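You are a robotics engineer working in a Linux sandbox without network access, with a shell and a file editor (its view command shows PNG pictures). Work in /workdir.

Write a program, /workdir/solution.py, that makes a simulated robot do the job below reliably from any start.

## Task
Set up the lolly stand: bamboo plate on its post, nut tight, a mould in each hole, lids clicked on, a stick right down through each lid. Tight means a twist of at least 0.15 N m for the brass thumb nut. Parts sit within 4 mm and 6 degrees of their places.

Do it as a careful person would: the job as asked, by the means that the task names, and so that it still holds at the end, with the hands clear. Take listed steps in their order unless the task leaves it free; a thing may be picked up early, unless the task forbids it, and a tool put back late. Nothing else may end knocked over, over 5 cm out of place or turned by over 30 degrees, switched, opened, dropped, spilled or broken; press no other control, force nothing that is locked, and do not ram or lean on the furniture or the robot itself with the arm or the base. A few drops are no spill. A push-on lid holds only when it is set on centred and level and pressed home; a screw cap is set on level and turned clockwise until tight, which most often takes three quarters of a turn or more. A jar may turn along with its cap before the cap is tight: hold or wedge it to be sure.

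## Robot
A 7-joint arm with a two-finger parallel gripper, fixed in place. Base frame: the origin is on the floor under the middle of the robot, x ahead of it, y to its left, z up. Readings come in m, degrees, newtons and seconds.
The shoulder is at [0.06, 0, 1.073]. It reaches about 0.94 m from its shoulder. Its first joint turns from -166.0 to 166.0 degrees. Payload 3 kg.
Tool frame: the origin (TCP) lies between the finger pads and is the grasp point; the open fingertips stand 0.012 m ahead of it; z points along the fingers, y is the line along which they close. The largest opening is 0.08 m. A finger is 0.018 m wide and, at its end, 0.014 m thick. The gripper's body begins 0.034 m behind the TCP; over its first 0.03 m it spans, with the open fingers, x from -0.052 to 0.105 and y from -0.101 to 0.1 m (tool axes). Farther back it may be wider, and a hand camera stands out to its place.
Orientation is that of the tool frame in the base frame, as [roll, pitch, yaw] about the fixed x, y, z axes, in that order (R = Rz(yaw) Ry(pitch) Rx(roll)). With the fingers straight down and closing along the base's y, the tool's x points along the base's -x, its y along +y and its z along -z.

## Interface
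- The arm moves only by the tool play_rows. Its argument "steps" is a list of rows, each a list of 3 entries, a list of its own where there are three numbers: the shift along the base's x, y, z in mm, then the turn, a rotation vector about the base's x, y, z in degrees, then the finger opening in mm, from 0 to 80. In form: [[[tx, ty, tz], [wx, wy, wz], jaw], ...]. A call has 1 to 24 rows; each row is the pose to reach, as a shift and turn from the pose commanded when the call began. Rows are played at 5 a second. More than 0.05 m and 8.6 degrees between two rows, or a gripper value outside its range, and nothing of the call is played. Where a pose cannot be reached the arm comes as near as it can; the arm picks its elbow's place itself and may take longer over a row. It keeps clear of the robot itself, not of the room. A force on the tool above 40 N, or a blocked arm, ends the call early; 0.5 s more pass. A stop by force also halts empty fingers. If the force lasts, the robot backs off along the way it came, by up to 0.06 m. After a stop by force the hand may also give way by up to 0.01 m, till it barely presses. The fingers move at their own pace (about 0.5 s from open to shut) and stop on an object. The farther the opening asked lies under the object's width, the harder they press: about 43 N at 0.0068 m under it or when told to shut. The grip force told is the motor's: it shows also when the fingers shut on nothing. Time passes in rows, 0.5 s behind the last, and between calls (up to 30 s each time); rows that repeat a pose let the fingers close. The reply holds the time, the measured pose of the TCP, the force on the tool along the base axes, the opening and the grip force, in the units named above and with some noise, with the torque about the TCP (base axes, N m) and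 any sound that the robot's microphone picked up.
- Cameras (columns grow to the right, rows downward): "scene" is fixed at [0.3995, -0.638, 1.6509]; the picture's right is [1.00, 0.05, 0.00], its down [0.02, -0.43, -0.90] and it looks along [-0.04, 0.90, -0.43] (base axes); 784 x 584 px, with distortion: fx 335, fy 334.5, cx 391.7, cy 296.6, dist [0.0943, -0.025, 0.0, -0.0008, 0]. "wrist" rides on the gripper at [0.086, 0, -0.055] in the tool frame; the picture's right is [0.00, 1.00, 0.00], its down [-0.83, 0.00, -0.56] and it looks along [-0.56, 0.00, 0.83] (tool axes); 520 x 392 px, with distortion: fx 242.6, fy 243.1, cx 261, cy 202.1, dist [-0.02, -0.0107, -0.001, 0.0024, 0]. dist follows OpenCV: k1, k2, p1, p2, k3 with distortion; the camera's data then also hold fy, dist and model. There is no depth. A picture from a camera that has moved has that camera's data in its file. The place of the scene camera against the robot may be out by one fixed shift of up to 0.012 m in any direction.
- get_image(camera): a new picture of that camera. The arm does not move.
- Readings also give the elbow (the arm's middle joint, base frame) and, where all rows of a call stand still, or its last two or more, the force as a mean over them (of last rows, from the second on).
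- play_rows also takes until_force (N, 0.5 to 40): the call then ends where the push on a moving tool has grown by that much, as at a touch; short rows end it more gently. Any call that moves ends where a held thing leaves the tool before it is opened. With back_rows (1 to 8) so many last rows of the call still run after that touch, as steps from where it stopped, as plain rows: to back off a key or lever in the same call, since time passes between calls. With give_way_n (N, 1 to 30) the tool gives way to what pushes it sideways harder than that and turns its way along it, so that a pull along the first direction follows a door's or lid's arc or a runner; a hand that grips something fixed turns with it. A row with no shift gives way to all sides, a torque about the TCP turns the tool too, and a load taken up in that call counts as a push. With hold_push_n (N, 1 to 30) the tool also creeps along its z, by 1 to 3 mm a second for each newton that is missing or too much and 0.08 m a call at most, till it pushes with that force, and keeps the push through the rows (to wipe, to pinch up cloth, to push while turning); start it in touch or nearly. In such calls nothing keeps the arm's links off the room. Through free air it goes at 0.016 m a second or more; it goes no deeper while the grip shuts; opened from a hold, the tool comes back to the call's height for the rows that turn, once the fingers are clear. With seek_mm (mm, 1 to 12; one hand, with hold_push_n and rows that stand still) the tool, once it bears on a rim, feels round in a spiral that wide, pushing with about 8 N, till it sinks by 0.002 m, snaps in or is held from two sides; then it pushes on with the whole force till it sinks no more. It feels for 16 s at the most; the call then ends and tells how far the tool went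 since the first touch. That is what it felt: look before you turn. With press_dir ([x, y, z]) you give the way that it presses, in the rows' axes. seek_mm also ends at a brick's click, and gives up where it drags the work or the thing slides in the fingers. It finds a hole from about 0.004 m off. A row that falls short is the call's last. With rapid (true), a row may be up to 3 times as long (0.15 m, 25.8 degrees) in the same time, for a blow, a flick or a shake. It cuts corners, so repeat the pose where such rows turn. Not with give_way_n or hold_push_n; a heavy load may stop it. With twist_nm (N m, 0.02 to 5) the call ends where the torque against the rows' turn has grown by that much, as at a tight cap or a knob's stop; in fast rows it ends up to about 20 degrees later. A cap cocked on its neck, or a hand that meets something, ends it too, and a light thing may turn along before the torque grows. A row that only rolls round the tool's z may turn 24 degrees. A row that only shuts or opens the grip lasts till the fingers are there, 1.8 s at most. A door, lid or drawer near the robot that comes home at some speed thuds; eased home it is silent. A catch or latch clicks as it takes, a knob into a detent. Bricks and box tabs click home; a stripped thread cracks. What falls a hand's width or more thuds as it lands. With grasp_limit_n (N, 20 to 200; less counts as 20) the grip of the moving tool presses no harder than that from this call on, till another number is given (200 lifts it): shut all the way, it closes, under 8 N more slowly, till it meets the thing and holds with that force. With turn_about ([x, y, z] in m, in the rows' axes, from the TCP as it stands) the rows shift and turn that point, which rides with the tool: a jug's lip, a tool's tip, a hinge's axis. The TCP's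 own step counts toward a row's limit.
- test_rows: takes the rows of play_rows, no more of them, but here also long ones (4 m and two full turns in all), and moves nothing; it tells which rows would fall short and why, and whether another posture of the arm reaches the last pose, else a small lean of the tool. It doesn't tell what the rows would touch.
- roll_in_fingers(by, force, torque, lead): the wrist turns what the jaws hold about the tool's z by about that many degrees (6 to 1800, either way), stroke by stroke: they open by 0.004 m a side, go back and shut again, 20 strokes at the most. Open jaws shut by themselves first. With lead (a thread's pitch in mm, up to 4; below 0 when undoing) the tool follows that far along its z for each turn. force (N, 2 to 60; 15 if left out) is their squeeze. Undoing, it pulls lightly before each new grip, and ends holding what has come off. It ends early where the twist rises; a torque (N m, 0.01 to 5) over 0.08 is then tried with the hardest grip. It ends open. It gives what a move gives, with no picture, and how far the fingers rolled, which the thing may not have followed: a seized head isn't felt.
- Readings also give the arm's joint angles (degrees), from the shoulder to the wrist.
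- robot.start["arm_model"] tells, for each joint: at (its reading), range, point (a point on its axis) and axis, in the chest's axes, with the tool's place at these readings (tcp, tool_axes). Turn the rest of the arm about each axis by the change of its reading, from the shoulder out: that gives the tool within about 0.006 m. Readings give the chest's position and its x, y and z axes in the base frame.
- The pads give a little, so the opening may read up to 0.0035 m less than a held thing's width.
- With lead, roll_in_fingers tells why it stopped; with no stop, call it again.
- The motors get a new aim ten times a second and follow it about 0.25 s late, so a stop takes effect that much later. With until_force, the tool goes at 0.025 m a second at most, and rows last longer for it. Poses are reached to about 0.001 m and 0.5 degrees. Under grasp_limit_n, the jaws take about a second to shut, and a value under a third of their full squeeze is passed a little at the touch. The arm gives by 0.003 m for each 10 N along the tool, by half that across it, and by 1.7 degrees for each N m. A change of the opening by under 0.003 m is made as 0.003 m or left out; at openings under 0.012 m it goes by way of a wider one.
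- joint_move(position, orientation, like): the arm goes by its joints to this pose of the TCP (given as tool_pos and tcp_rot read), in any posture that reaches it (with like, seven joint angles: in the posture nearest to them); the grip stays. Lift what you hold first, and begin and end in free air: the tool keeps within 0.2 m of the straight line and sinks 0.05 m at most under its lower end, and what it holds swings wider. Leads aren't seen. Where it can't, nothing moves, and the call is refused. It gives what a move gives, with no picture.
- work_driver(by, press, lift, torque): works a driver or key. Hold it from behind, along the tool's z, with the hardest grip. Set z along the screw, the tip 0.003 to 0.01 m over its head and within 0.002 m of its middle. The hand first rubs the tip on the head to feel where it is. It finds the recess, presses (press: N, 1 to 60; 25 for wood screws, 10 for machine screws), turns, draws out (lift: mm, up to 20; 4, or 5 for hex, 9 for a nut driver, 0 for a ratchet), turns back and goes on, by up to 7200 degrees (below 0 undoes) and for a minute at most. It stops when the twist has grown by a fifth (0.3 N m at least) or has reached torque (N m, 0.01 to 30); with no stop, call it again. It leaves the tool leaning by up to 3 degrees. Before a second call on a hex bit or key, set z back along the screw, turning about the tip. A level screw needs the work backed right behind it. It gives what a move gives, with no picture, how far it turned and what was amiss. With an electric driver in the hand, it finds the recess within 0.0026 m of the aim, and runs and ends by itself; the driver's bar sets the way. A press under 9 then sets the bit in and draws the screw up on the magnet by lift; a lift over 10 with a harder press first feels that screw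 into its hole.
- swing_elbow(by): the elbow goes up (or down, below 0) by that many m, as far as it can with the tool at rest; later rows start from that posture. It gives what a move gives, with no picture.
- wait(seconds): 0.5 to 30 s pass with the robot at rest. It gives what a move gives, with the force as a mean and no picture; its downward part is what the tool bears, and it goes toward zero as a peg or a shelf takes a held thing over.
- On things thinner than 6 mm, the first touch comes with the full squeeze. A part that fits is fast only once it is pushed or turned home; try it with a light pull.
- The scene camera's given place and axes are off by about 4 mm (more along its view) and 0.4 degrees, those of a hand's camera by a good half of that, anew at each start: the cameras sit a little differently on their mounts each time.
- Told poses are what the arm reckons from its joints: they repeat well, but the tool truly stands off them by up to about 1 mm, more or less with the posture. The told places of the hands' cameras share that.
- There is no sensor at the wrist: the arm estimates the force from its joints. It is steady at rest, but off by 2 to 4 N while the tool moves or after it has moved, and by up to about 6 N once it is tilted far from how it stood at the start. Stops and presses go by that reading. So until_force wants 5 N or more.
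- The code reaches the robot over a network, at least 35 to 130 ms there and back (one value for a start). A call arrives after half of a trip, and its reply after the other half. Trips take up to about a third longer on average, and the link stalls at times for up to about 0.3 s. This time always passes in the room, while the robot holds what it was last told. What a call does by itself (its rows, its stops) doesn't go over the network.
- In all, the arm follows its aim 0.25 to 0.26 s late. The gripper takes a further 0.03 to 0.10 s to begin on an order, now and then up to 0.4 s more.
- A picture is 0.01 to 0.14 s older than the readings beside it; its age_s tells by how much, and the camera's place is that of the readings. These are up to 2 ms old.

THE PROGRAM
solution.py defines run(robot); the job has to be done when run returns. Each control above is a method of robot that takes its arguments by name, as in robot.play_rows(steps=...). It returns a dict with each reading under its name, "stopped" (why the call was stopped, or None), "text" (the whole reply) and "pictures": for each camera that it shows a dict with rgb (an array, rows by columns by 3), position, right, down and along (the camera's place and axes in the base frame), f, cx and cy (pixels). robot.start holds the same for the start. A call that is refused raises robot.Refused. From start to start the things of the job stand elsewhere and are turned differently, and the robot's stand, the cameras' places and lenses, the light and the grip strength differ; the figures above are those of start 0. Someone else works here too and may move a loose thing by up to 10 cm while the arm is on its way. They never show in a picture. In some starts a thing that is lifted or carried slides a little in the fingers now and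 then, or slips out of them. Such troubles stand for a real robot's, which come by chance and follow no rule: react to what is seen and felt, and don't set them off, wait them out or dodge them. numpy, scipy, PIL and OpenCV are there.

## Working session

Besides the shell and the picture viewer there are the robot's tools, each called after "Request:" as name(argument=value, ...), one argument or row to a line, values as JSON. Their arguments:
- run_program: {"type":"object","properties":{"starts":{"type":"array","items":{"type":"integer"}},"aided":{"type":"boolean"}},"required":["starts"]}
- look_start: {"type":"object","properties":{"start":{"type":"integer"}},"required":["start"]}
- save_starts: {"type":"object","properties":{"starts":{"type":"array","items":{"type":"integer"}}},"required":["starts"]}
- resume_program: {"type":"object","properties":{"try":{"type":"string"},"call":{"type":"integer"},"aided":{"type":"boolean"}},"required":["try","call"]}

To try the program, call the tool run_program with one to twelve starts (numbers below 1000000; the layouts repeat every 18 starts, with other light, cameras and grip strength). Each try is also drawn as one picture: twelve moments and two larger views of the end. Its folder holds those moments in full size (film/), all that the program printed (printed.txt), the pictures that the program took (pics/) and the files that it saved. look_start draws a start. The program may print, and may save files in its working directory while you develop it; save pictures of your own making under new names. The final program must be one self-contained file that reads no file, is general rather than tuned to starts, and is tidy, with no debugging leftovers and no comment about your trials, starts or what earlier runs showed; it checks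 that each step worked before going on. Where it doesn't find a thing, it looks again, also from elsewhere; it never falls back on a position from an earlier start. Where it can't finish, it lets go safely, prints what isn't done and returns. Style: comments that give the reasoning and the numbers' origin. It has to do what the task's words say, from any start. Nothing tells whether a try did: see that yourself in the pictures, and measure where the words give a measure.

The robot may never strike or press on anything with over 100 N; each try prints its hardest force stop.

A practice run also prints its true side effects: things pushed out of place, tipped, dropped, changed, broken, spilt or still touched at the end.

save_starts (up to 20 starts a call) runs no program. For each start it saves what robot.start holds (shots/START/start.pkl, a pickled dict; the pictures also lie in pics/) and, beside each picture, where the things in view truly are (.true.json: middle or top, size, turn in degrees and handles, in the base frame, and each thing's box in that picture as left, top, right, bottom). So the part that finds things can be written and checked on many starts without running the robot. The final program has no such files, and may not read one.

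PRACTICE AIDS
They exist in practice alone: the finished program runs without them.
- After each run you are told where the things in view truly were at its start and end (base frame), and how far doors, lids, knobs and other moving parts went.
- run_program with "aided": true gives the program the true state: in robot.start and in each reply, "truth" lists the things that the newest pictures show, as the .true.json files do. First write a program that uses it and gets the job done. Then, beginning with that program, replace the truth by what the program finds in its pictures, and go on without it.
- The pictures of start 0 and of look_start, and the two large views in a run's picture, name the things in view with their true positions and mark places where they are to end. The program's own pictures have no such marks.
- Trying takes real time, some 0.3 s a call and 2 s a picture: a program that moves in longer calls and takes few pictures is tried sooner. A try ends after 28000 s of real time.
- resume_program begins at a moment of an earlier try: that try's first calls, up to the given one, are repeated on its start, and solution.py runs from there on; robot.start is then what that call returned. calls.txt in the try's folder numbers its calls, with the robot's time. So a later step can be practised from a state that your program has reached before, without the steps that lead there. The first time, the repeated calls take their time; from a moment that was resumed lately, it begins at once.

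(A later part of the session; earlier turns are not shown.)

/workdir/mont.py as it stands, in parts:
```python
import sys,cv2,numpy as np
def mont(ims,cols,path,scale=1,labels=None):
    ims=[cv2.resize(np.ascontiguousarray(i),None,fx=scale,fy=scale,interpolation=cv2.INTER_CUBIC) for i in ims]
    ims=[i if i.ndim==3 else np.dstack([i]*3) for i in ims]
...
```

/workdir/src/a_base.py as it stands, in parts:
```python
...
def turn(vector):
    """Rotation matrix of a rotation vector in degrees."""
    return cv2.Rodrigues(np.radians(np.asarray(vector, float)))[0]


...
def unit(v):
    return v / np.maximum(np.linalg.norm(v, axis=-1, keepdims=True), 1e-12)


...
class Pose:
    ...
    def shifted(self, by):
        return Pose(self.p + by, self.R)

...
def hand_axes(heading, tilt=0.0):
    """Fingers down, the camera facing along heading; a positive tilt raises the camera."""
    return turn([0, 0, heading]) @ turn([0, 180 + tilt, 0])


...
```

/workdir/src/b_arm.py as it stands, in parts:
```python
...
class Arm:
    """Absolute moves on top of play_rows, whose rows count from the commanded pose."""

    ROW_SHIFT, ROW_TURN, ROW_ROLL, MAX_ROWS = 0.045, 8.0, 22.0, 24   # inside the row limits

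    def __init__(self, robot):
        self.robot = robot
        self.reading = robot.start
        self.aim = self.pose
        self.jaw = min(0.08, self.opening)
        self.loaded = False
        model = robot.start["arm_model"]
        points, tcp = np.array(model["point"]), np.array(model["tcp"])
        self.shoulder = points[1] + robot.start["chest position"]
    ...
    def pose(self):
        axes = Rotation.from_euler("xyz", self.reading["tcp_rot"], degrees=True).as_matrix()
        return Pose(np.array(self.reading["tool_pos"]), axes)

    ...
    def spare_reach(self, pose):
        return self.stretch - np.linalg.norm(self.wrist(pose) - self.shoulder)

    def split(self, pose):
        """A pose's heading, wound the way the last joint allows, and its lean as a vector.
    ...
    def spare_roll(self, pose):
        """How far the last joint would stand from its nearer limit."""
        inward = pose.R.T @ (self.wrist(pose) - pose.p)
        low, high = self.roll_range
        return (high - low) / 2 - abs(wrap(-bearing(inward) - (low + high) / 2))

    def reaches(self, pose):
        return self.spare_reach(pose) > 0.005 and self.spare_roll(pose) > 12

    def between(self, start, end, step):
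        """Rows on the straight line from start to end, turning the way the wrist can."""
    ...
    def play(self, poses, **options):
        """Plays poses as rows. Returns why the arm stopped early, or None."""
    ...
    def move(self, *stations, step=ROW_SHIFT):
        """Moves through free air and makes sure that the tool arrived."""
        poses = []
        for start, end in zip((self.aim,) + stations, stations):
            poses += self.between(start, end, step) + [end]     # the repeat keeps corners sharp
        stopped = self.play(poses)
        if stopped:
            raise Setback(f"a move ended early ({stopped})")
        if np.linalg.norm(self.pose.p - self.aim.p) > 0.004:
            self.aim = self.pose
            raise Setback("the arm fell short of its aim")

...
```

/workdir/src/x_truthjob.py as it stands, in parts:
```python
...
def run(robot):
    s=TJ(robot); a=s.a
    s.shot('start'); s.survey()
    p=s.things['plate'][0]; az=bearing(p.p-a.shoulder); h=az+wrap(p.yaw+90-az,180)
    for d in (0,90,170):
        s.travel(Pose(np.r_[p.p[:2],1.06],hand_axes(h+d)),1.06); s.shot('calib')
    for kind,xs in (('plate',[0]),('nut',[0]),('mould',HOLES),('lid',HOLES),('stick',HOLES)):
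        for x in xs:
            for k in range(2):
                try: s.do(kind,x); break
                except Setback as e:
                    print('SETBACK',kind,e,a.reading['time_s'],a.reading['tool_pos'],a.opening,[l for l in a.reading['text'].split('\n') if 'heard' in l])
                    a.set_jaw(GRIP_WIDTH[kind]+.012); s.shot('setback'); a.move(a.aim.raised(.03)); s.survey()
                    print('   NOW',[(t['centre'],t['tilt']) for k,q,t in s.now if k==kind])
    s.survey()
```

```bash
cd /workdir; cat $(ls -d runs/* | tail -1)/printed.txt | grep -v -e lifted -e ' over ' -e ' grip ' | cut -c1-250 | head -60
```

```text
plate plan 0.8 114.0 136.0 [0. 0. 0.] [0.    0.    0.014]
   plate mouth [ 0. -1.  9.] 0 0.0536 30.1 31.7
   down [-0.2  0.  -0.3] stopped in row 9: the force on the tool changed by as much a
   placed [ 0.  0. -0.] 0
nut plan 0.8 88.0 86.0 [0. 0. 0.] [0.    0.    0.014]
   nut mouth [-1. -2.  6.] 0 0.0255 30.0 48.9
   down [ 0.6 -0.2  5.7] stopped in row 6: the force on the tool changed by as much a
   stroke 5 82.0 [0.47, 0.6481, 0.9735] [180.0, 0.0, 155.9] [-1.5, 5.5, -2.0] None
   stroke 12 81.4 [0.4722, 0.6471, 0.9724] [180.0, 0.0, 156.0] [-1.5, -1.5, -0.8] None
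   stroke 12 81.4 [0.4721, 0.6472, 0.9721] [180.0, 0.2, 156.0] [-1.4, -2.0, 0.1] None
   stroke 12 81.6 [0.4717, 0.6471, 0.9715] [-179.9, 0.1, 155.7] [-2.1, -0.3, -0.8] None
   stroke 12 81.0 [0.472, 0.6474, 0.9705] [-179.8, 0.1, 156.2] [-1.5, -2.3, -0.4] None
   stroke 12 81.2 [0.4722, 0.6469, 0.9695] [-179.9, 0.0, 156.0] [-2.1, -1.8, -0.7] None
   stroke 12 81.2 [0.4723, 0.6468, 0.969] [-179.9, 0.0, 155.9] [-1.0, -1.7, -0.7] None
   stroke 12 81.1 [0.4724, 0.6468, 0.9686] [-179.9, 0.0, 156.0] [-0.8, -2.9, -0.3] None
   stroke 12 55.5 [0.4724, 0.6468, 0.9678] [-179.9, 0.2, -176.1] [-1.4, -3.1, -0.7] stopped in row 12: the torque grew by the amount asked; the commanded 
   placed [ 1.  -1.  -0.5] 0
mould plan 3.5 238.0 236.0 [ 0. 40.  0.] [0.    0.    0.069]
SETBACK mould the arm fell short of its aim 145.8 [0.4663, 0.6526, 1.0188] 0.0794 []
   NOW [([0.295, 0.693, 0.939], 0), ([0.189, 0.81, 0.939], 0), ([0.247, 0.742, 0.939], 0), ([0.395, 0.81, 0.939], 0)]
mould plan 3.5 238.0 236.0 [ 0. 40.  0.] [0.    0.    0.069]
   mould mouth [-21.   1.  23.] 0 0.0339 30.5 172.2
   down [-0.8  0.5 -0.2] stopped in row 15: the force on the tool changed by as much 
   placed [-1.1  1.4 -0. ] 0
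mould plan 3.0 185.0 171.0 [ 0. 20.  0.] [0.    0.    0.069]
   mould mouth [-9.  0. 29.] 0 0.0339 30.2 190.4
   down [ 0.3  0.5 -0.2] stopped in row 15: the force on the tool changed by as much 
   placed [-0.8  0.8 -0. ] 0
mould plan 1.1 220.0 176.0 [-0. 10.  0.] [0.    0.    0.069]
   mould mouth [-5. -0. 29.] 0 0.0339 30.3 209.0
   down [ 0.4  0.5 -0.6] stopped in row 15: the force on the tool changed by as much 
   placed [-0.2  0.2 -0. ] 0
mould plan 2.5 253.0 166.0 [-0. 20.  0.] [0.    0.    0.069]
   mould mouth [-10.  -0.  29.] 1 0.0347 29.8 228.7
   down [ 0.   0.3 14. ] stopped in row 12: the force on the tool changed by as much 
   SEEK [-1.1  1.   0.4] ['chest axes: [[1.0, 0.0, 0.0], [0.0, 1.0, 0.0], [0.0, 0.0, 1.0]]', 'stopped in row 3: it sank and bears again, or is held from two sides; the commanded pose is now the measured one']
   placed [-0.9  0.6 -0. ] 0
lid plan 10.3 54.0 -44.0 [ 0. 20.  0.] [0.    0.    0.016]
   lid mouth [-3.  1.  4.] 0 0.0409 30.1 253.7
   down [0.1 0.1 2. ] stopped in row 5: the force on the tool changed by as much a
   press [-0.5  1.2 -1.6] [-5.5, -3.9, 20.7] True False
   placed [-0.1  0.4  0. ] 0
lid plan 2.6 77.0 166.0 [ 0. 20.  0.] [0.    0.    0.016]
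   lid mouth [-1.  0.  4.] 0 0.0409 30.1 276.5
   down [-0.7  0.4  0.3] stopped in row 5: the force on the tool changed by as much a
   press [-0.9  0.9 -5.4] [-2.3, -4.0, 18.6] True False
   placed [ 0.2 -0.2  0. ] 0
lid plan 1.0 169.0 96.0 [0. 0. 0.] [0.    0.    0.014]
   lid mouth [-0. -1.  2.] 1 0.0406 30.0 297.7
   down [ 0.2 -0.1  1.3] stopped in row 6: the force on the tool changed by as much a
   press [ 0.4  0.2 -0.3] [-1.4, -5.5, 24.5] True False
   placed [-0.2 -0.8  0. ] 0
lid plan 0.6 79.0 166.0 [0. 0. 0.] [0.    0.    0.014]
   lid mouth [1. 0. 1.] 0 0.0406 30.0 320.6
   down [-0.2  0.4  1.6] stopped in row 6: the force on the tool changed by as much a
   press [0.  0.9 0.3] [-3.8, -5.1, 25.3] True False
   placed [ 0.1 -0.4  0. ] 0
stick plan 5.1 225.0 226.0 [ 0. 20.  0.] [0.    0.    0.117]
   stick mouth [-18.   2.  51.] 0 0.0021 30.0 340.9
   down [-0.2  0.4 -0.7] stopped in row 2: the force on the tool changed by as much a
```

```bash
cd /workdir; cat > src/x_reach.py <<'E'
def run(robot):
    a=Arm(robot)
    for az,h,t,z in ((50,50,0,1.1),(50,140,0,1.1),(50,230,30,1.1),(50,140,25,1.1),(50,0,25,1.1)):
        P=lambda r:Pose(np.r_[a.shoulder[:2]+r*turn([0,0,az])[:2,0],z],hand_axes(h,t))
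        a.move(P(.6)); r=.6
        while a.spare_reach(P(r))>.03: r+=.001
        for k in range(9):
            q=P(r+.004*k); rows=[[(1000*(q.p-a.aim.p)).tolist(),[0,0,0],80]]
            tr=robot.test_rows(steps=rows)
            st=a.play(a.between(a.aim,q,.04))
            err=np.linalg.norm(a.pose.p-q.p)
            if k>4 or err>.002: print(h,t,round(r+.004*k,3),round(a.spare_reach(q),4),round(err,4),round(a.spare_roll(q)),a.reading['joint angles'],st,tr['text'][:200],a.reading['text'].split('\n')[-1][:200] if err>.002 else '')
            if err>.002: a.aim=a.pose; break
        a.move(P(.6))
    print({k:v for k,v in tr.items()})
E
cat src/a_base.py src/b_arm.py src/x_reach.py > solution.py
```

```text
(no output)
```

Request:
run_program(
  starts=[5],
  aided=true,
)

```text
start 5: the program crashed; ended at 54 s after 80 calls; force stops 0; side effects: none; picture: runs/008_start5/film.png
truly, at the start (base frame, m): lolly stand middle [0.472, 0.647, 0.933], turned -44.0 degrees; bamboo plate middle [0.413, 0.517, 0.904], turned -66.0 degrees; lolly mould middle [0.295, 0.693, 0.939], turned -105.0 degrees; lolly stick middle [0.712, 0.426, 0.967], turned 45.0 degrees; lolly mould middle [0.189, 0.81, 0.939], turned 103.0 degrees; lolly stick middle [0.689, 0.449, 0.967], turned 45.0 degrees; lolly mould middle [0.247, 0.742, 0.939], turned 150.0 degrees; lolly stick middle [0.661, 0.477, 0.967], turned 45.0 degrees; lolly mould middle [0.395, 0.81, 0.939], turned -102.0 degrees; lolly stick middle [0.636, 0.502, 0.967], turned 45.0 degrees; brass thumb nut middle [0.229, 0.629, 0.907], turned -102.0 degrees; slotted lid middle [0.515, 0.366, 0.911], turned -43.0 degrees; slotted lid middle [0.579, 0.278, 0.911], turned -41.0 degrees;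 slotted lid middle [0.577, 0.43, 0.911], turned -36.0 degrees; slotted lid middle [0.63, 0.328, 0.911], turned -61.0 degrees
truly, at the end (base frame, m): lolly stand middle [0.472, 0.647, 0.933], turned -44.0 degrees; bamboo plate middle [0.413, 0.517, 0.904], turned -66.0 degrees; lolly mould middle [0.295, 0.693, 0.939], turned -105.0 degrees; lolly mould middle [0.189, 0.81, 0.939], turned 103.0 degrees; lolly stick middle [0.689, 0.449, 0.967], turned 45.0 degrees; lolly mould middle [0.247, 0.742, 0.939], turned 150.0 degrees; lolly stick middle [0.661, 0.477, 0.967], turned 45.0 degrees; lolly mould middle [0.395, 0.81, 0.939], turned -102.0 degrees; lolly stick middle [0.636, 0.502, 0.967], turned 45.0 degrees; brass thumb nut middle [0.229, 0.629, 0.907], turned -102.0 degrees; slotted lid middle [0.515, 0.366, 0.911], turned -43.0 degrees; slotted lid middle [0.579, 0.278, 0.911], turned -41.0 degrees; slotted lid middle [0.577, 0.43, 0.911], turned -36.0 degrees; slotted lid middle [0.63, 0.328, 0.911], turned -61.0 degrees; dried date middle [0.643, 0.634, 0.915], turned -50.0 degrees; dried date middle [0.658, 0.648, 0.914], turned -43.0 degrees
50 0 0.757 0.0107 0.0004 119 [43.0, 45.7, 14.5, 47.0, -10.5, 88.3, 3.5] None every row is in reach 
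50 0 0.761 0.007 0.0002 119 [43.6, 47.9, 14.3, 43.0, -10.7, 89.9, 3.3] None every row is in reach 
50 0 0.765 0.0032 0.0006 119 [44.5, 51.0, 14.0, 37.3, -11.0, 92.4, 2.9] None every row is in reach 
50 0 0.769 -0.0006 0.0009 119 [46.8, 58.7, 13.1, 23.1, -11.5, 98.6, 1.9] None every row is in reach 
140 0 0.757 0.0107 0.0009 119 [40.6, 46.7, 19.7, 46.0, -14.1, 89.0, -85.3] None every row is in reach 
140 0 0.761 0.007 0.0004 119 [41.4, 48.7, 19.4, 42.5, -14.4, 90.5, -85.6] None every row is in reach 
140 0 0.765 0.0032 0.0008 119 [42.6, 51.8, 19.0, 36.6, -14.7, 93.0, -86.1] None every row is in reach 
140 0 0.769 -0.0006 0.0009 119 [45.7, 56.8, 14.8, 26.9, -12.4, 97.0, -87.6] None every row is in reach 
230 30 0.87 0.0103 0.0001 29 [43.4, 52.5, 14.1, 45.6, -13.2, 53.1, -175.7] None every row is in reach 
230 30 0.874 0.0065 0.0008 29 [44.0, 55.0, 14.0, 40.9, -13.2, 55.0, -176.1] None every row is in reach 
230 30 0.878 0.0026 0.001 29 [45.1, 59.1, 13.7, 33.5, -13.1, 58.3, -176.9] None every row is in reach 
230 30 0.882 -0.0013 0.0011 29 [46.5, 62.8, 12.2, 26.7, -11.7, 60.9, -177.7] None every row is in reach 
140 25 0.758 0.0106 0.0006 118 [50.0, 48.2, 14.7, 44.5, -35.6, 92.8, -80.2] None every row is in reach 
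140 25 0.762 0.0068 0.0014 118 [50.9, 51.0, 14.2, 39.3, -35.8, 94.5, -81.4] None every row is in reach 
140 25 0.766 0.003 0.0011 118 [52.1, 54.4, 13.6, 33.4, -36.0, 96.6, -82.7] None every row is in reach 
140 25 0.77 -0.0008 0.0019 118 [53.8, 59.0, 11.5, 25.0, -34.8, 99.4, -84.9] None every row is in reach 
Traceback (most recent call last):
  File "solution.py", line 305, in run
    a.move(P(.6))
    ~~~~~~^^^^^^^
  File "solution.py", line 230, in move
    raise Setback("the arm fell short of its aim")
<run_path>.Setback: the arm fell short of its aim
```

```bash
cd /workdir; sed -n 303,306p solution.py | cut -c1-80; python3 - <<'E'
s=open('src/b_arm.py').read()
s=s.replace('''        return self.spare_reach(pose) > 0.005 and self.spare_roll(pose) > 12
''','''        return self.spare_reach(pose) > self.REACH_MARGIN and self.spare_roll(pose) > 12

    def drawn_in(self, pose):
        """The pose, moved level towards the shoulder till the arm can stretch to it."""
        while self.spare_reach(pose) < self.REACH_MARGIN / 2:
            pose = pose.shifted(0.001 * unit((self.shoulder - pose.p) * [1, 1, 0]))
        return pose
''')
s=s.replace('''# inside the row limits
''','''# inside the row limits
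    REACH_MARGIN = 0.008        # at full stretch the elbow may lock the wrong way
''')
s=s.replace("stopped = self.play(poses)\n        if stopped:\n            raise","stopped = self.play([self.drawn_in(pose) for pose in poses])\n        if stopped:\n            raise")
open('src/b_arm.py','w').write(s)
s=open('src/x_truthjob.py').read()
s=s.replace("if 'heard' in l])","if not l.startswith(('time_s','tool_pos','tcp_rot','elbow','chest','opening','grasp_force','moment'))])")
s=s.replace("def run(robot):","import sys\ndef run(robot):\n    sys.stdout=open('out.txt','w',buffering=1)")
open('src/x_truthjob.py','w').write(s)
E
cat src/a_base.py src/b_arm.py src/x_truthjob.py > solution.py
```

```text
            if k>4 or err>.002: print(h,t,round(r+.004*k,3),round(a.spare_reach(
            if err>.002: a.aim=a.pose; break
        a.move(P(.6))
    print({k:v for k,v in tr.items()})
```

Request:
run_program(
  starts=[1,2,3,10,15,17],
  aided=true,
)

```text
start 1: the program ran to its end; ended at 497 s after 326 calls; force stops 0; side effects: none; picture: runs/009_start1/film.png
truly, at the start (base frame, m): lolly stand middle [0.324, 0.559, 0.933], turned -45.0 degrees; bamboo plate middle [0.26, 0.429, 0.904], turned -41.0 degrees; lolly mould middle [0.145, 0.576, 0.939], turned -83.0 degrees; lolly stick middle [0.571, 0.355, 0.967], turned 45.0 degrees; lolly mould middle [0.107, 0.682, 0.939], turned -29.0 degrees; lolly stick middle [0.548, 0.379, 0.967], turned 45.0 degrees; lolly mould middle [0.362, 0.707, 0.939], turned -44.0 degrees; lolly stick middle [0.52, 0.406, 0.967], turned 45.0 degrees; lolly mould middle [0.194, 0.68, 0.939], turned -119.0 degrees; lolly stick middle [0.495, 0.432, 0.967], turned 45.0 degrees; brass thumb nut middle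 [0.036, 0.627, 0.907], turned 36.0 degrees; slotted lid middle [0.374, 0.307, 0.911], turned -49.0 degrees; slotted lid middle [0.407, 0.21, 0.911], turned -51.0 degrees; slotted lid middle [0.423, 0.36, 0.911], turned -63.0 degrees; slotted lid middle [0.484, 0.288, 0.911], turned -66.0 degrees; dried date middle [0.501, 0.563, 0.915], turned -50.0 degrees
truly, at the end (base frame, m): lolly stand middle [0.324, 0.558, 0.933], turned -45.0 degrees; bamboo plate middle [0.324, 0.558, 0.95], turned -45.0 degrees; lolly mould middle [0.295, 0.587, 0.949], turned -76.0 degrees; lolly stick middle [0.389, 0.494, 0.972], turned 45.0 degrees; lolly mould middle [0.353, 0.529, 0.949], turned -25.0 degrees; lolly stick middle [0.353, 0.529, 0.976], turned 45.0 degrees; lolly mould middle [0.258, 0.624, 0.949], turned -46.0 degrees; lolly stick middle [0.295, 0.588, 0.976], turned 45.0 degrees; lolly mould middle [0.192, 0.603, 0.917], turned -178.0 degrees; lolly stick middle [0.257, 0.624, 0.976], turned 45.0 degrees; brass thumb nut middle [0.324, 0.558, 0.961], turned 7.0 degrees; slotted lid middle [0.295, 0.587, 0.991], turned 45.0 degrees; slotted lid middle [0.389, 0.493, 0.965], turned 46.0 degrees; slotted lid middle [0.258, 0.624, 0.991], turned -135.0 degrees; slotted lid middle [0.353, 0.529, 0.991], turned -135.0 degrees; steel measuring cup middle [0.144, 1.011, 0.943], turned 104.0 degrees

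start 2: the program ran to its end; ended at 387 s after 284 calls; force stops 0; side effects: none; picture: runs/009_start2/film.png
truly, at the start (base frame, m): lolly stand middle [0.153, 0.527, 0.933], turned -22.0 degrees; bamboo plate middle [0.182, 0.345, 0.904], turned 0.0 degrees; lolly mould middle [-0.039, 0.453, 0.939], turned -1.0 degrees; lolly stick middle [0.452, 0.555, 0.967], turned 90.0 degrees; lolly mould middle [-0.079, 0.377, 0.939], turned 21.0 degrees; lolly stick middle [0.42, 0.555, 0.967], turned 90.0 degrees; lolly mould middle [0.001, 0.719, 0.939], turned -13.0 degrees; lolly stick middle [0.38, 0.555, 0.967], turned 90.0 degrees; lolly mould middle [-0.034, 0.517, 0.939], turned 75.0 degrees; lolly stick middle [0.344, 0.555, 0.967], turned 90.0 degrees; brass thumb nut middle [0.122, 0.41, 0.907], turned -4.0 degrees; slotted lid middle [0.362, 0.363, 0.911], turned 8.0 degrees; slotted lid middle [0.446, 0.401, 0.911], turned -19.0 degrees; slotted lid middle [0.347, 0.459, 0.911], turned 0.0 degrees; slotted lid middle [0.407, 0.469, 0.911], turned 9.0 degrees; dried date middle [0.256, 0.652, 0.915], turned -5.0 degrees
truly, at the end (base frame, m): lolly stand middle [0.153, 0.527, 0.933], turned -22.0 degrees; bamboo plate middle [0.153, 0.527, 0.95], turned -22.0 degrees; lolly mould middle [0.115, 0.541, 0.949], turned 23.0 degrees; lolly stick middle [0.24, 0.491, 0.976], turned 68.0 degrees; lolly mould middle [0.24, 0.491, 0.949], turned 23.0 degrees; lolly stick middle [0.193, 0.511, 0.977], turned 68.0 degrees; lolly mould middle [0.192, 0.51, 0.949], turned -6.0 degrees; lolly stick middle [0.115, 0.542, 0.976], turned 68.0 degrees; lolly mould middle [0.067, 0.56, 0.949], turned 68.0 degrees; lolly stick middle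 [0.067, 0.561, 0.977], turned 68.0 degrees; brass thumb nut middle [0.153, 0.527, 0.961], turned -29.0 degrees; slotted lid middle [0.192, 0.51, 0.991], turned 68.0 degrees; slotted lid middle [0.24, 0.491, 0.991], turned -112.0 degrees; slotted lid middle [0.067, 0.56, 0.991], turned 68.0 degrees; slotted lid middle [0.115, 0.541, 0.991], turned 68.0 degrees; steel measuring cup middle [-0.314, 0.717, 0.943], turned 149.0 degrees

start 3: the program ran to its end; ended at 450 s after 304 calls; force stops 0; side effects: none; picture: runs/009_start3/film.png
truly, at the start (base frame, m): lolly stand middle [0.679, 0.025, 0.933], turned -87.0 degrees; bamboo plate middle [0.591, -0.014, 0.904], turned -90.0 degrees; lolly mould middle [0.569, 0.149, 0.939], turned -27.0 degrees; lolly stick middle [0.755, -0.303, 0.967], turned 0.0 degrees; lolly mould middle [0.634, 0.219, 0.939], turned 111.0 degrees; lolly stick middle [0.755, -0.27, 0.967], turned 0.0 degrees; lolly mould middle [0.791, 0.058, 0.939], turned -21.0 degrees; lolly stick middle [0.755, -0.231, 0.967], turned 0.0 degrees; lolly mould middle [0.706, 0.238, 0.939], turned -93.0 degrees; lolly stick middle [0.755, -0.195, 0.967], turned 0.0 degrees; brass thumb nut middle [0.556, 0.243, 0.907], turned -146.0 degrees; slotted lid middle [0.548, -0.198, 0.911], turned -119.0 degrees; slotted lid middle [0.571, -0.296, 0.911], turned -101.0 degrees; slotted lid middle [0.637, -0.204, 0.911], turned -55.0 degrees; slotted lid middle [0.702, -0.291, 0.911], turned -90.0 degrees
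truly, at the end (base frame, m): lolly stand middle [0.678, 0.025, 0.933], turned -91.0 degrees; bamboo plate middle [0.678, 0.025, 0.95], turned -91.0 degrees; lolly mould middle [0.679, 0.067, 0.949], turned -31.0 degrees; lolly stick middle [0.757, -0.302, 0.967], turned 0.0 degrees; lolly mould middle [0.678, -0.016, 0.949], turned 104.0 degrees; lolly stick middle [0.762, -0.266, 0.966], turned 0.0 degrees; lolly mould middle [0.679, 0.118, 0.949], turned -14.0 degrees; lolly stick middle [0.679, 0.067, 0.976], turned -1.0 degrees; lolly mould middle [0.676, -0.068, 0.949], turned -91.0 degrees; lolly stick middle [0.679, 0.118, 0.976], turned -1.0 degrees; brass thumb nut middle [0.678, 0.025, 0.961], turned -179.0 degrees; slotted lid middle [0.679, 0.067, 0.991], turned 180.0 degrees; slotted lid middle [0.676, -0.068, 0.991], turned 179.0 degrees; slotted lid middle [0.679, 0.118, 0.991], turned 0.0 degrees; slotted lid middle [0.678, -0.016, 0.991], turned -1.0 degrees; steel measuring cup middle [0.917, 0.464, 0.943], turned 59.0 degrees

start 10: the program ran to its end; ended at 568 s after 361 calls; force stops 0; side effects: none; picture: runs/009_start10/film.png
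truly, at the start (base frame, m): lolly stand middle [0.406, 0.622, 0.933], turned -39.0 degrees; bamboo plate middle [0.31, 0.476, 0.904], turned -41.0 degrees; lolly mould middle [0.214, 0.638, 0.939], turned -118.0 degrees; lolly stick middle [0.642, 0.426, 0.967], turned 45.0 degrees; lolly mould middle [0.218, 0.818, 0.939], turned 10.0 degrees; lolly stick middle [0.618, 0.449, 0.967], turned 45.0 degrees; lolly mould middle [0.243, 0.752, 0.939], turned 15.0 degrees; lolly stick middle [0.591, 0.477, 0.967], turned 45.0 degrees; lolly mould middle [0.11, 0.859, 0.939], turned -69.0 degrees; lolly stick middle [0.565, 0.502, 0.967], turned 45.0 degrees; brass thumb nut middle [0.13, 0.656, 0.907], turned -171.0 degrees; slotted lid middle [0.427, 0.366, 0.911], turned -43.0 degrees; slotted lid middle [0.469, 0.279, 0.911], turned -45.0 degrees; slotted lid middle [0.421, 0.477, 0.911], turned -50.0 degrees; slotted lid middle [0.532, 0.386, 0.911], turned -64.0 degrees
truly, at the end (base frame, m): lolly stand middle [0.405, 0.622, 0.933], turned -45.0 degrees; bamboo plate middle [0.405, 0.622, 0.95], turned -45.0 degrees; lolly mould middle [0.338, 0.688, 0.949], turned -121.0 degrees; lolly stick middle [0.642, 0.426, 0.967], turned 45.0 degrees; lolly mould middle [0.435, 0.594, 0.949], turned -59.0 degrees; lolly stick middle [0.618, 0.449, 0.967], turned 45.0 degrees; lolly mould middle [0.374, 0.652, 0.949], turned -60.0 degrees; lolly stick middle [0.592, 0.477, 0.966], turned 45.0 degrees; lolly mould middle [0.47, 0.556, 0.949], turned -165.0 degrees; lolly stick middle [0.58, 0.489, 0.982], turned 45.0 degrees; brass thumb nut middle [0.405, 0.622, 0.961], turned 153.0 degrees; slotted lid middle [0.374, 0.652, 0.991], turned -135.0 degrees; slotted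 lid middle [0.47, 0.556, 0.991], turned 45.0 degrees; slotted lid middle [0.338, 0.688, 0.991], turned 44.0 degrees; slotted lid middle [0.435, 0.594, 0.991], turned -133.0 degrees

start 15: the program ran to its end; ended at 392 s after 285 calls; force stops 0; side effects: none; picture: runs/009_start15/film.png
truly, at the start (base frame, m): lolly stand middle [0.41, 0.555, 0.933], turned -48.0 degrees; bamboo plate middle [0.325, 0.43, 0.904], turned -36.0 degrees; lolly mould middle [0.177, 0.61, 0.939], turned 46.0 degrees; lolly stick middle [0.642, 0.355, 0.967], turned 45.0 degrees; lolly mould middle [0.183, 0.694, 0.939], turned 34.0 degrees; lolly stick middle [0.618, 0.379, 0.967], turned 45.0 degrees; lolly mould middle [0.32, 0.748, 0.939], turned 140.0 degrees; lolly stick middle [0.591, 0.406, 0.967], turned 45.0 degrees; lolly mould middle [0.109, 0.717, 0.939], turned -171.0 degrees; lolly stick middle [0.565, 0.432, 0.967], turned 45.0 degrees; brass thumb nut middle [0.215, 0.573, 0.907], turned 173.0 degrees; slotted lid middle [0.42, 0.26, 0.911], turned -50.0 degrees; slotted lid middle [0.502, 0.229, 0.911], turned -18.0 degrees; slotted lid middle [0.513, 0.4, 0.911], turned -63.0 degrees; slotted lid middle [0.58, 0.32, 0.911], turned -61.0 degrees
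truly, at the end (base frame, m): lolly stand middle [0.41, 0.555, 0.933], turned -48.0 degrees; bamboo plate middle [0.41, 0.555, 0.95], turned -48.0 degrees; lolly mould middle [0.382, 0.586, 0.949], turned -2.0 degrees; lolly stick middle [0.472, 0.486, 0.976], turned 42.0 degrees; lolly mould middle [0.437, 0.525, 0.949], turned 28.0 degrees; lolly stick middle [0.437, 0.524, 0.976], turned 40.0 degrees; lolly mould middle [0.347, 0.623, 0.949], turned 148.0 degrees; lolly stick middle [0.381, 0.586, 0.976], turned 42.0 degrees; lolly mould middle [0.472, 0.485, 0.949], turned -168.0 degrees; lolly stick middle [0.347, 0.624, 0.976], turned 42.0 degrees; brass thumb nut middle [0.41, 0.555, 0.961], turned 155.0 degrees; slotted lid middle [0.437, 0.525, 0.991], turned 40.0 degrees; slotted lid middle [0.472, 0.485, 0.991], turned 42.0 degrees; slotted lid middle [0.347, 0.623, 0.991], turned -137.0 degrees; slotted lid middle [0.382, 0.586, 0.991], turned -137.0 degrees; steel measuring cup middle [0.214, 1.011, 0.943], turned 104.0 degrees

start 17: the program ran to its end; ended at 415 s after 296 calls; force stops 0; side effects: none; picture: runs/009_start17/film.png
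truly, at the start (base frame, m): lolly stand middle [0.725, 0.082, 0.933], turned -88.0 degrees; bamboo plate middle [0.631, 0.066, 0.904], turned -87.0 degrees; lolly mould middle [0.634, 0.248, 0.939], turned -98.0 degrees; lolly stick middle [0.805, -0.203, 0.967], turned 0.0 degrees; lolly mould middle [0.739, 0.317, 0.939], turned 74.0 degrees; lolly stick middle [0.805, -0.17, 0.967], turned 0.0 degrees; lolly mould middle [0.863, 0.092, 0.939], turned -64.0 degrees; lolly stick middle [0.805, -0.131, 0.967], turned 0.0 degrees; lolly mould middle [0.836, 0.275, 0.939], turned -119.0 degrees; lolly stick middle [0.805, -0.095, 0.967], turned 0.0 degrees; brass thumb nut middle [0.625, 0.302, 0.907], turned -74.0 degrees; slotted lid middle [0.614, -0.108, 0.911], turned -94.0 degrees; slotted lid middle [0.642, -0.211, 0.911], turned -93.0 degrees; slotted lid middle [0.698, -0.104, 0.911], turned -119.0 degrees; slotted lid middle [0.74, -0.226, 0.911], turned -84.0 degrees
truly, at the end (base frame, m): lolly stand middle [0.725, 0.083, 0.933], turned -88.0 degrees; bamboo plate middle [0.725, 0.083, 0.95], turned -89.0 degrees; lolly mould middle [0.723, 0.125, 0.949], turned -131.0 degrees; lolly stick middle [0.728, -0.009, 0.972], turned 2.0 degrees; lolly mould middle [0.779, 0.389, 0.917], turned 152.0 degrees; lolly stick middle [0.726, 0.041, 0.976], turned 2.0 degrees; lolly mould middle [0.723, 0.176, 0.949], turned -58.0 degrees; lolly stick middle [0.724, 0.126, 0.976], turned 1.0 degrees; lolly mould middle [0.726, 0.04, 0.949], turned -148.0 degrees; lolly stick middle [0.722, 0.176, 0.976], turned 2.0 degrees; brass thumb nut middle [0.725, 0.083, 0.961], turned -100.0 degrees; slotted lid middle [0.723, 0.125, 0.991], turned 180.0 degrees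; slotted lid middle [0.726, 0.04, 0.991], turned 3.0 degrees; slotted lid middle [0.723, 0.176, 0.991], turned -178.0 degrees; slotted lid middle [0.728, -0.009, 0.965], turned 2.0 degrees
```

```bash
cd /workdir; for d in $(ls -d runs/* | tail -6); do echo $d; grep -e SETBACK -e NOW -e SEEK -B1 $d/out.txt | cut -c1-450; done
```

```text
runs/009_start1
   mould grip [-0. -1. 30.] 0 0.034 33.1 188.3
SETBACK mould a move ended early (stopped in row 4: the held thing left the tool; the commanded pose is now the measured one) 189.7 [0.1942, 0.68, 1.0871] 0.0 ['ft_force: [-1.8, 0.8, 1.4]', 'joint angles: [56.2, 29.1, 30.0, 79.3, -14.5, 75.5, -114.2]', "joints allow a turn about the tool's z of: [240.0, -100.0]", 'stopped in row 4: the held thing left the tool; the commanded pose is now the measured one']
   NOW [([0.145, 0.576, 0.939], 0), ([0.107, 0.682, 0.939], 0), ([0.257, 0.624, 0.949], 0), ([0.178, 0.602, 0.917], 90)]
--
   down [-0.3 -0.1 13.8] stopped in row 12: the force on the tool changed by as much 
   SEEK [-0.3 -1.1 -0.2] ['chest position: [-0.0, -0.0001, 1.073]', 'chest axes: [[1.0, 0.0, 0.0], [0.0, 1.0, -0.0001], [0.0, 0.0001, 1.0]]']
SETBACK mould the arm fell short of its aim 258.8 [0.3536, 0.5265, 1.0153] 0.0454 ['ft_force: [-0.8, 0.5, 2.1]', 'joint angles: [46.0, 13.0, 15.7, 110.6, -3.9, 57.2, -46.5]', "joints allow a turn about the tool's z of: [170.0, -190.0]"]
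   NOW [([0.294, 0.589, 0.949], 0), ([0.354, 0.528, 0.949], 0), ([0.257, 0.624, 0.949], 0), ([0.192, 0.603, 0.917], 90)]
SETBACK mould none free 270.8 [0.0633, 0.6177, 1.1699] 0.08 ['ft_force: [0.4, -0.1, 2.8]', 'mean force: [-0.2, -0.11, 2.62]', 'joint angles: [70.5, 21.7, 25.0, 74.7, -7.8, 97.8, 5.0]', "joints allow a turn about the tool's z of: [120.0, -230.0]"]
   NOW [([0.294, 0.589, 0.949], 0), ([0.354, 0.528, 0.949], 0), ([0.257, 0.624, 0.949], 0), ([0.192, 0.603, 0.917], 90)]
SETBACK mould none free 283.6 [0.0633, 0.6178, 1.17] 0.08 ['ft_force: [0.8, -1.0, 1.5]', 'mean force: [0.12, -0.55, 1.54]', 'joint angles: [71.0, 21.6, 24.3, 74.6, -7.6, 97.9, 4.9]', "joints allow a turn about the tool's z of: [120.0, -230.0]"]
   NOW [([0.294, 0.589, 0.949], 0), ([0.354, 0.528, 0.949], 0), ([0.257, 0.624, 0.949], 0), ([0.192, 0.603, 0.917], 90)]
SETBACK mould none free 296.4 [0.0631, 0.6172, 1.1696] 0.08 ['ft_force: [0.7, 0.9, 0.5]', 'mean force: [0.13, 0.69, 0.14]', 'joint angles: [70.7, 21.5, 24.6, 74.8, -7.6, 97.8, 5.0]', "joints allow a turn about the tool's z of: [120.0, -220.0]"]
   NOW [([0.294, 0.589, 0.949], 0), ([0.354, 0.528, 0.949], 0), ([0.257, 0.624, 0.949], 0), ([0.192, 0.603, 0.917], 90)]
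runs/009_start10
   nut grip [-0.  0.  6.] 0 0.0264 24.5 44.7
SETBACK nut a move ended early (stopped in row 3: the held thing left the tool; the commanded pose is now the measured one) 45.8 [0.1306, 0.6561, 1.0029] 0.0 ['ft_force: [-1.5, -0.6, -0.9]', 'joint angles: [61.0, 25.0, 26.5, 97.3, -12.7, 60.6, -37.4]', "joints allow a turn about the tool's z of: [160.0, -190.0]", 'stopped in row 3: the held thing left the tool; the commanded pose is now the measured one']
   NOW [([0.123, 0.65, 0.907], 0)]
--
   stick grip [-9.  0. 53.] 1 0.0021 23.8 357.9
SETBACK stick a move ended early (stopped in row 4: the held thing left the tool; the commanded pose is now the measured one) 359.3 [0.5645, 0.5018, 1.1372] 0.0 ['ft_force: [-0.6, 0.2, 0.4]', 'joint angles: [16.7, 26.3, 36.5, 80.6, -17.2, 68.3, -170.9]', "joints allow a turn about the tool's z of: [300.0, -40.0]", 'stopped in row 4: the held thing left the tool; the commanded pose is now the measured one']
   NOW [([0.642, 0.426, 0.967], 1), ([0.618, 0.449, 0.967], 1), ([0.592, 0.475, 0.967], 1), ([0.581, 0.488, 0.982], 19)]
--
   stick grip [-8.  3. 54.] 1 0.0103 23.8 388.1
SETBACK stick missed 388.1 [0.59, 0.4769, 1.0223] 0.0103 ['ft_force: [-3.6, 1.8, 1.9]', 'mean force: [-3.47, 1.74, 1.83]', 'joint angles: [16.2, 29.7, 30.8, 91.5, -16.8, 53.6, -173.6]', "joints allow a turn about the tool's z of: [310.0, -50.0]"]
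   NOW [([0.642, 0.426, 0.967], 1), ([0.618, 0.449, 0.967], 1), ([0.592, 0.476, 0.966], 0), ([0.58, 0.489, 0.982], 18)]
--
   stick grip [-9.  3. 53.] 1 0.0103 24.1 417.9
SETBACK stick missed 417.9 [0.59, 0.4777, 1.0223] 0.0103 ['ft_force: [-1.8, 2.8, 2.4]', 'mean force: [-1.68, 2.73, 2.43]', 'joint angles: [18.3, 29.0, 28.3, 91.8, -15.2, 52.8, -174.4]', "joints allow a turn about the tool's z of: [310.0, -50.0]"]
   NOW [([0.642, 0.426, 0.967], 1), ([0.618, 0.449, 0.967], 1), ([0.593, 0.476, 0.967], 1), ([0.578, 0.491, 0.982], 15)]
--
   stick grip [-9.  4. 54.] 1 0.0103 24.2 447.6
SETBACK stick missed 447.6 [0.5903, 0.4778, 1.0227] 0.0103 ['ft_force: [-4.4, 2.8, 2.8]', 'mean force: [-4.28, 2.7, 2.58]', 'joint angles: [20.5, 28.5, 25.5, 91.7, -13.3, 52.6, -175.7]', "joints allow a turn about the tool's z of: [310.0, -50.0]"]
   NOW [([0.642, 0.426, 0.967], 1), ([0.618, 0.449, 0.967], 1), ([0.592, 0.476, 0.966], 0), ([0.58, 0.489, 0.982], 18)]
--
   stick grip [-1. -4. 56.] 1 0.0101 23.8 476.4
SETBACK stick missed 476.4 [0.59, 0.478, 1.0227] 0.0101 ['ft_force: [-3.2, 3.3, 1.1]', 'mean force: [-3.23, 3.16, 1.07]', 'joint angles: [36.6, 32.5, 7.0, 79.6, -3.3, 68.1, -1.1]', "joints allow a turn about the tool's z of: [130.0, -220.0]"]
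   NOW [([0.642, 0.426, 0.967], 1), ([0.618, 0.449, 0.967], 1), ([0.594, 0.475, 0.966], 2), ([0.58, 0.489, 0.982], 18)]
--
   stick grip [ 0. -3. 55.] 2 0.0103 23.7 499.2
SETBACK stick missed 499.2 [0.5917, 0.4775, 1.0219] 0.0103 ['ft_force: [-3.5, 2.9, 2.1]', 'mean force: [-3.41, 2.86, 2.0]', 'joint angles: [38.1, 32.6, 4.7, 79.4, -1.8, 68.1, -2.4]', "joints allow a turn about the tool's z of: [130.0, -220.0]"]
   NOW [([0.642, 0.426, 0.967], 1), ([0.618, 0.449, 0.967], 1), ([0.594, 0.475, 0.966], 3), ([0.58, 0.489, 0.982], 18)]
--
   stick grip [-1. -3. 55.] 2 0.0104 24.3 522.8
SETBACK stick missed 522.8 [0.5914, 0.477, 1.0219] 0.0104 ['ft_force: [-3.9, 2.9, 1.8]', 'mean force: [-3.84, 2.74, 1.73]', 'joint angles: [37.7, 32.5, 5.3, 79.6, -2.2, 67.9, -2.2]', "joints allow a turn about the tool's z of: [130.0, -220.0]"]
   NOW [([0.642, 0.426, 0.967], 1), ([0.618, 0.449, 0.967], 1), ([0.593, 0.476, 0.967], 1), ([0.58, 0.488, 0.982], 18)]
--
   stick grip [-1. -3. 55.] 1 0.0103 23.8 546.3
SETBACK stick missed 546.3 [0.5906, 0.4774, 1.0223] 0.0103 ['ft_force: [-4.4, 3.1, 1.4]', 'mean force: [-4.19, 2.94, 1.33]', 'joint angles: [37.2, 32.4, 6.1, 79.7, -2.7, 68.0, -1.8]', "joints allow a turn about the tool's z of: [130.0, -220.0]"]
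   NOW [([0.642, 0.426, 0.967], 1), ([0.618, 0.449, 0.967], 1), ([0.592, 0.477, 0.966], 0), ([0.58, 0.489, 0.982], 18)]
runs/009_start15
runs/009_start17
   down [ 0.4 -0.1  4.9] stopped in row 8: the force on the tool changed by as much a
   SEEK [ 0.2 -0.7 -0.8] ['chest axes: [[1.0, 0.0, 0.0], [0.0, 1.0, 0.0], [0.0, 0.0, 1.0]]', 'stopped in row 3: it sank and bears again, or is held from two sides; the commanded pose is now the measured one']
--
   down [ 0.1  0.2 13.6] stopped in row 12: the force on the tool changed by as much 
   SEEK [ 0.2  0.4 -0.1] ['chest axes: [[1.0, 0.0, 0.0], [0.0, 1.0, 0.0], [0.0, 0.0, 1.0]]', 'stopped in row 3: it sank and bears again, or is held from two sides; the commanded pose is now the measured one']
--
   mould grip [-5. -0. 29.] 0 0.0339 32.4 204.1
SETBACK mould a move ended early (stopped in row 4: the held thing left the tool; the commanded pose is now the measured one) 205.4 [0.7392, 0.3172, 1.0893] 0.0 ['ft_force: [1.3, 0.2, 0.6]', 'joint angles: [13.0, 37.7, 22.1, 64.7, -22.8, 76.4, -109.0]', "joints allow a turn about the tool's z of: [240.0, -100.0]", 'stopped in row 4: the held thing left the tool; the commanded pose is now the measured one']
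   NOW [([0.724, 0.126, 0.949], 0), ([0.779, 0.389, 0.917], 90), ([0.722, 0.177, 0.949], 0), ([0.727, 0.041, 0.949], 0)]
SETBACK mould none free 219.7 [0.585, 0.3299, 1.17] 0.08 ['ft_force: [-0.5, 0.0, 0.2]', 'mean force: [-0.3, 0.06, 0.17]', 'joint angles: [21.0, 21.0, 14.5, 74.2, -4.6, 97.5, 3.0]', "joints allow a turn about the tool's z of: [120.0, -220.0]"]
   NOW [([0.724, 0.126, 0.949], 0), ([0.779, 0.389, 0.917], 90), ([0.722, 0.177, 0.949], 0), ([0.727, 0.041, 0.949], 0)]
runs/009_start2
runs/009_start3
   down [-0.9 -0.2 14.5] stopped in row 11: the force on the tool changed by as much 
   SEEK [-0.1 -0.3  0.4] ['chest axes: [[1.0, 0.0, 0.0], [0.0, 1.0, 0.0], [0.0, 0.0, 1.0]]', 'stopped in row 3: it sank and bears again, or is held from two sides; the commanded pose is now the measured one']
--
   placed [ 0.3  0.  -0.5] 0
SETBACK stick no plan 389.6 [0.6792, 0.0672, 1.0712] 0.0133 ['ft_force: [-0.4, -0.5, 0.5]', 'joint angles: [4.1, 13.0, 2.2, 101.5, -0.6, 65.6, 7.7]', "joints allow a turn about the tool's z of: [110.0, -220.0]"]
   NOW [([0.757, -0.302, 0.967], 3), ([0.762, -0.266, 0.966], 8), ([0.679, 0.067, 0.976], 0), ([0.679, 0.118, 0.976], 0)]
SETBACK stick no plan 401.0 [0.6092, 0.2846, 1.17] 0.08 ['ft_force: [-0.8, -1.3, 1.5]', 'mean force: [-0.62, -1.3, 1.29]', 'joint angles: [18.1, 20.3, 12.0, 74.9, -3.8, 97.1, 2.5]', "joints allow a turn about the tool's z of: [120.0, -220.0]"]
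   NOW [([0.757, -0.302, 0.967], 3), ([0.762, -0.266, 0.966], 8), ([0.679, 0.067, 0.976], 0), ([0.679, 0.118, 0.976], 0)]
SETBACK stick no plan 414.0 [0.6093, 0.2846, 1.1696] 0.08 ['ft_force: [-1.2, -1.2, 0.0]', 'mean force: [-0.99, -1.14, 0.47]', 'joint angles: [18.6, 20.3, 11.2, 75.0, -3.5, 97.0, 2.3]', "joints allow a turn about the tool's z of: [120.0, -220.0]"]
   NOW [([0.757, -0.302, 0.967], 3), ([0.762, -0.266, 0.966], 8), ([0.679, 0.067, 0.976], 0), ([0.679, 0.118, 0.976], 0)]
SETBACK stick no plan 427.1 [0.6095, 0.2843, 1.1694] 0.08 ['ft_force: [-1.3, -1.3, 0.7]', 'mean force: [-1.37, -1.01, 0.79]', 'joint angles: [19.1, 20.3, 10.7, 75.0, -3.4, 97.0, 2.1]', "joints allow a turn about the tool's z of: [120.0, -220.0]"]
   NOW [([0.757, -0.302, 0.967], 3), ([0.762, -0.266, 0.966], 8), ([0.679, 0.067, 0.976], 0), ([0.679, 0.118, 0.976], 0)]
```

```bash
cd /workdir; cat > slides.py <<'E'
import sys,re,numpy as np
for d in sys.argv[1:]:
    prev=None
    for l in open(d+'/out.txt'):
        m=re.match(r'\s+(\w+) (grip|lifted|over|mouth) \[(.*)\] (\d+)',l)
        if m:
            v=np.array([float(x) for x in m[3].split()]+[float(m[4])])
            if m[2]!='grip' and np.abs(v-prev).max()>=2: print(d,m[1],m[2],prev,v)
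            prev=v
        m=re.match(r'(\w+) plan ([\d.]+)',l)
        if m and float(m[2])>8: print(d,l.strip())
        if 'press' in l and 'False False' in l or 'False True' in l: print(d,l.strip())
    print(d,[l.strip()[-75:-30] for l in open(d+'/out.txt') if 'stroke' in l][-1],sum('stroke' in l for l in open(d+'/out.txt')),[l.split()[-2] for l in open(d+'/out.txt') if 'nut grip' in l])
E
python3 slides.py runs/009*; grep -c . runs/009_start3/out.txt; cat > ds.py <<'E'
import json,glob,cv2,numpy as np
def load(d):
    log=json.load(open(d+'/log.json')); f=sorted(glob.glob(d+'/pics/*_wrist.json'))[1:]
    out=[]
    for e,j in zip(log,f):
        p={k:(np.array(v) if isinstance(v,list) else v) for k,v in json.load(open(j)).items()}; e['pic']=p; e['file']=j[:-4]+'png'; out.append(e)
    assert len(f)==len(log),(len(f),len(log))
    return out
def rgb(e): return cv2.imread(e['file'])[:,:,::-1].copy()
E
python3 -c "
from ds import *; from mont import mont
ims=[];lab=[]
for d,n in (('runs/009_start1',[0]),('runs/009_start17',[0]),('runs/009_start10',[0,1])):
    L=load(d); I=[i for i,e in enumerate(L) if e['tag']=='setback']
    for k in n:
        i=I[k]
        for j in (0,1 if k else 3): ims.append(rgb(L[i+j])); lab.append(d[-7:]+' '+str(i+j))
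mont(ims,4,'v/a.png',.9,lab)
"
```

```text
runs/009_start1 press [ -0.1   0.7 -23.6] [-1.1, 1.6, 1.2] False False
runs/009_start1 stick lifted [ 1. -1. 54.  0.] [ 0.  1. 55.  0.]
runs/009_start1 stick lifted [-0.  0. 54.  0.] [-0. -0. 58.  0.]
runs/009_start1 0.9] stopped in row 3: the torque grew by the 10 ['33.3']
runs/009_start10 0.1] stopped in row 8: the torque grew by the 11 ['24.5', '24.3']
runs/009_start15 nut plan 116.8 3.0 7.0 [0. 0. 0.] [0.    0.    0.014]
runs/009_start15 lid plan 8.9 227.0 152.0 [ 0. 20.  0.] [0.    0.    0.016]
runs/009_start15 lid over [ 1. -0.  2.  0.] [ 1. -0.  7.  0.]
runs/009_start15 -1.0] stopped in row 12: the torque grew by t 9 ['23.8']
runs/009_start17 nut plan 116.5 56.0 57.0 [0. 0. 0.] [0.    0.    0.014]
runs/009_start17 mould lifted [-14.   0.  27.   0.] [-16.  -1.  27.   0.]
runs/009_start17 press [  0.1   0.  -24.6] [-0.5, -0.5, 1.1] False False
runs/009_start17  1.3] stopped in row 10: the torque grew by t 9 ['32.2']
runs/009_start2 nut over [-0. -1.  7.  0.] [-0.  1.  7.  0.]
runs/009_start2  1.0] stopped in row 12: the torque grew by t 9 ['28.9']
runs/009_start3 lid plan 108.4 30.0 119.0 [0. 0. 0.] [0.    0.    0.014]
runs/009_start3 stick mouth [ 1. -1. 55.  0.] [ 0.  1. 54.  0.]
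runs/009_start3 1.9] stopped in row 6: the torque grew by the 12 ['28.0']
109
```

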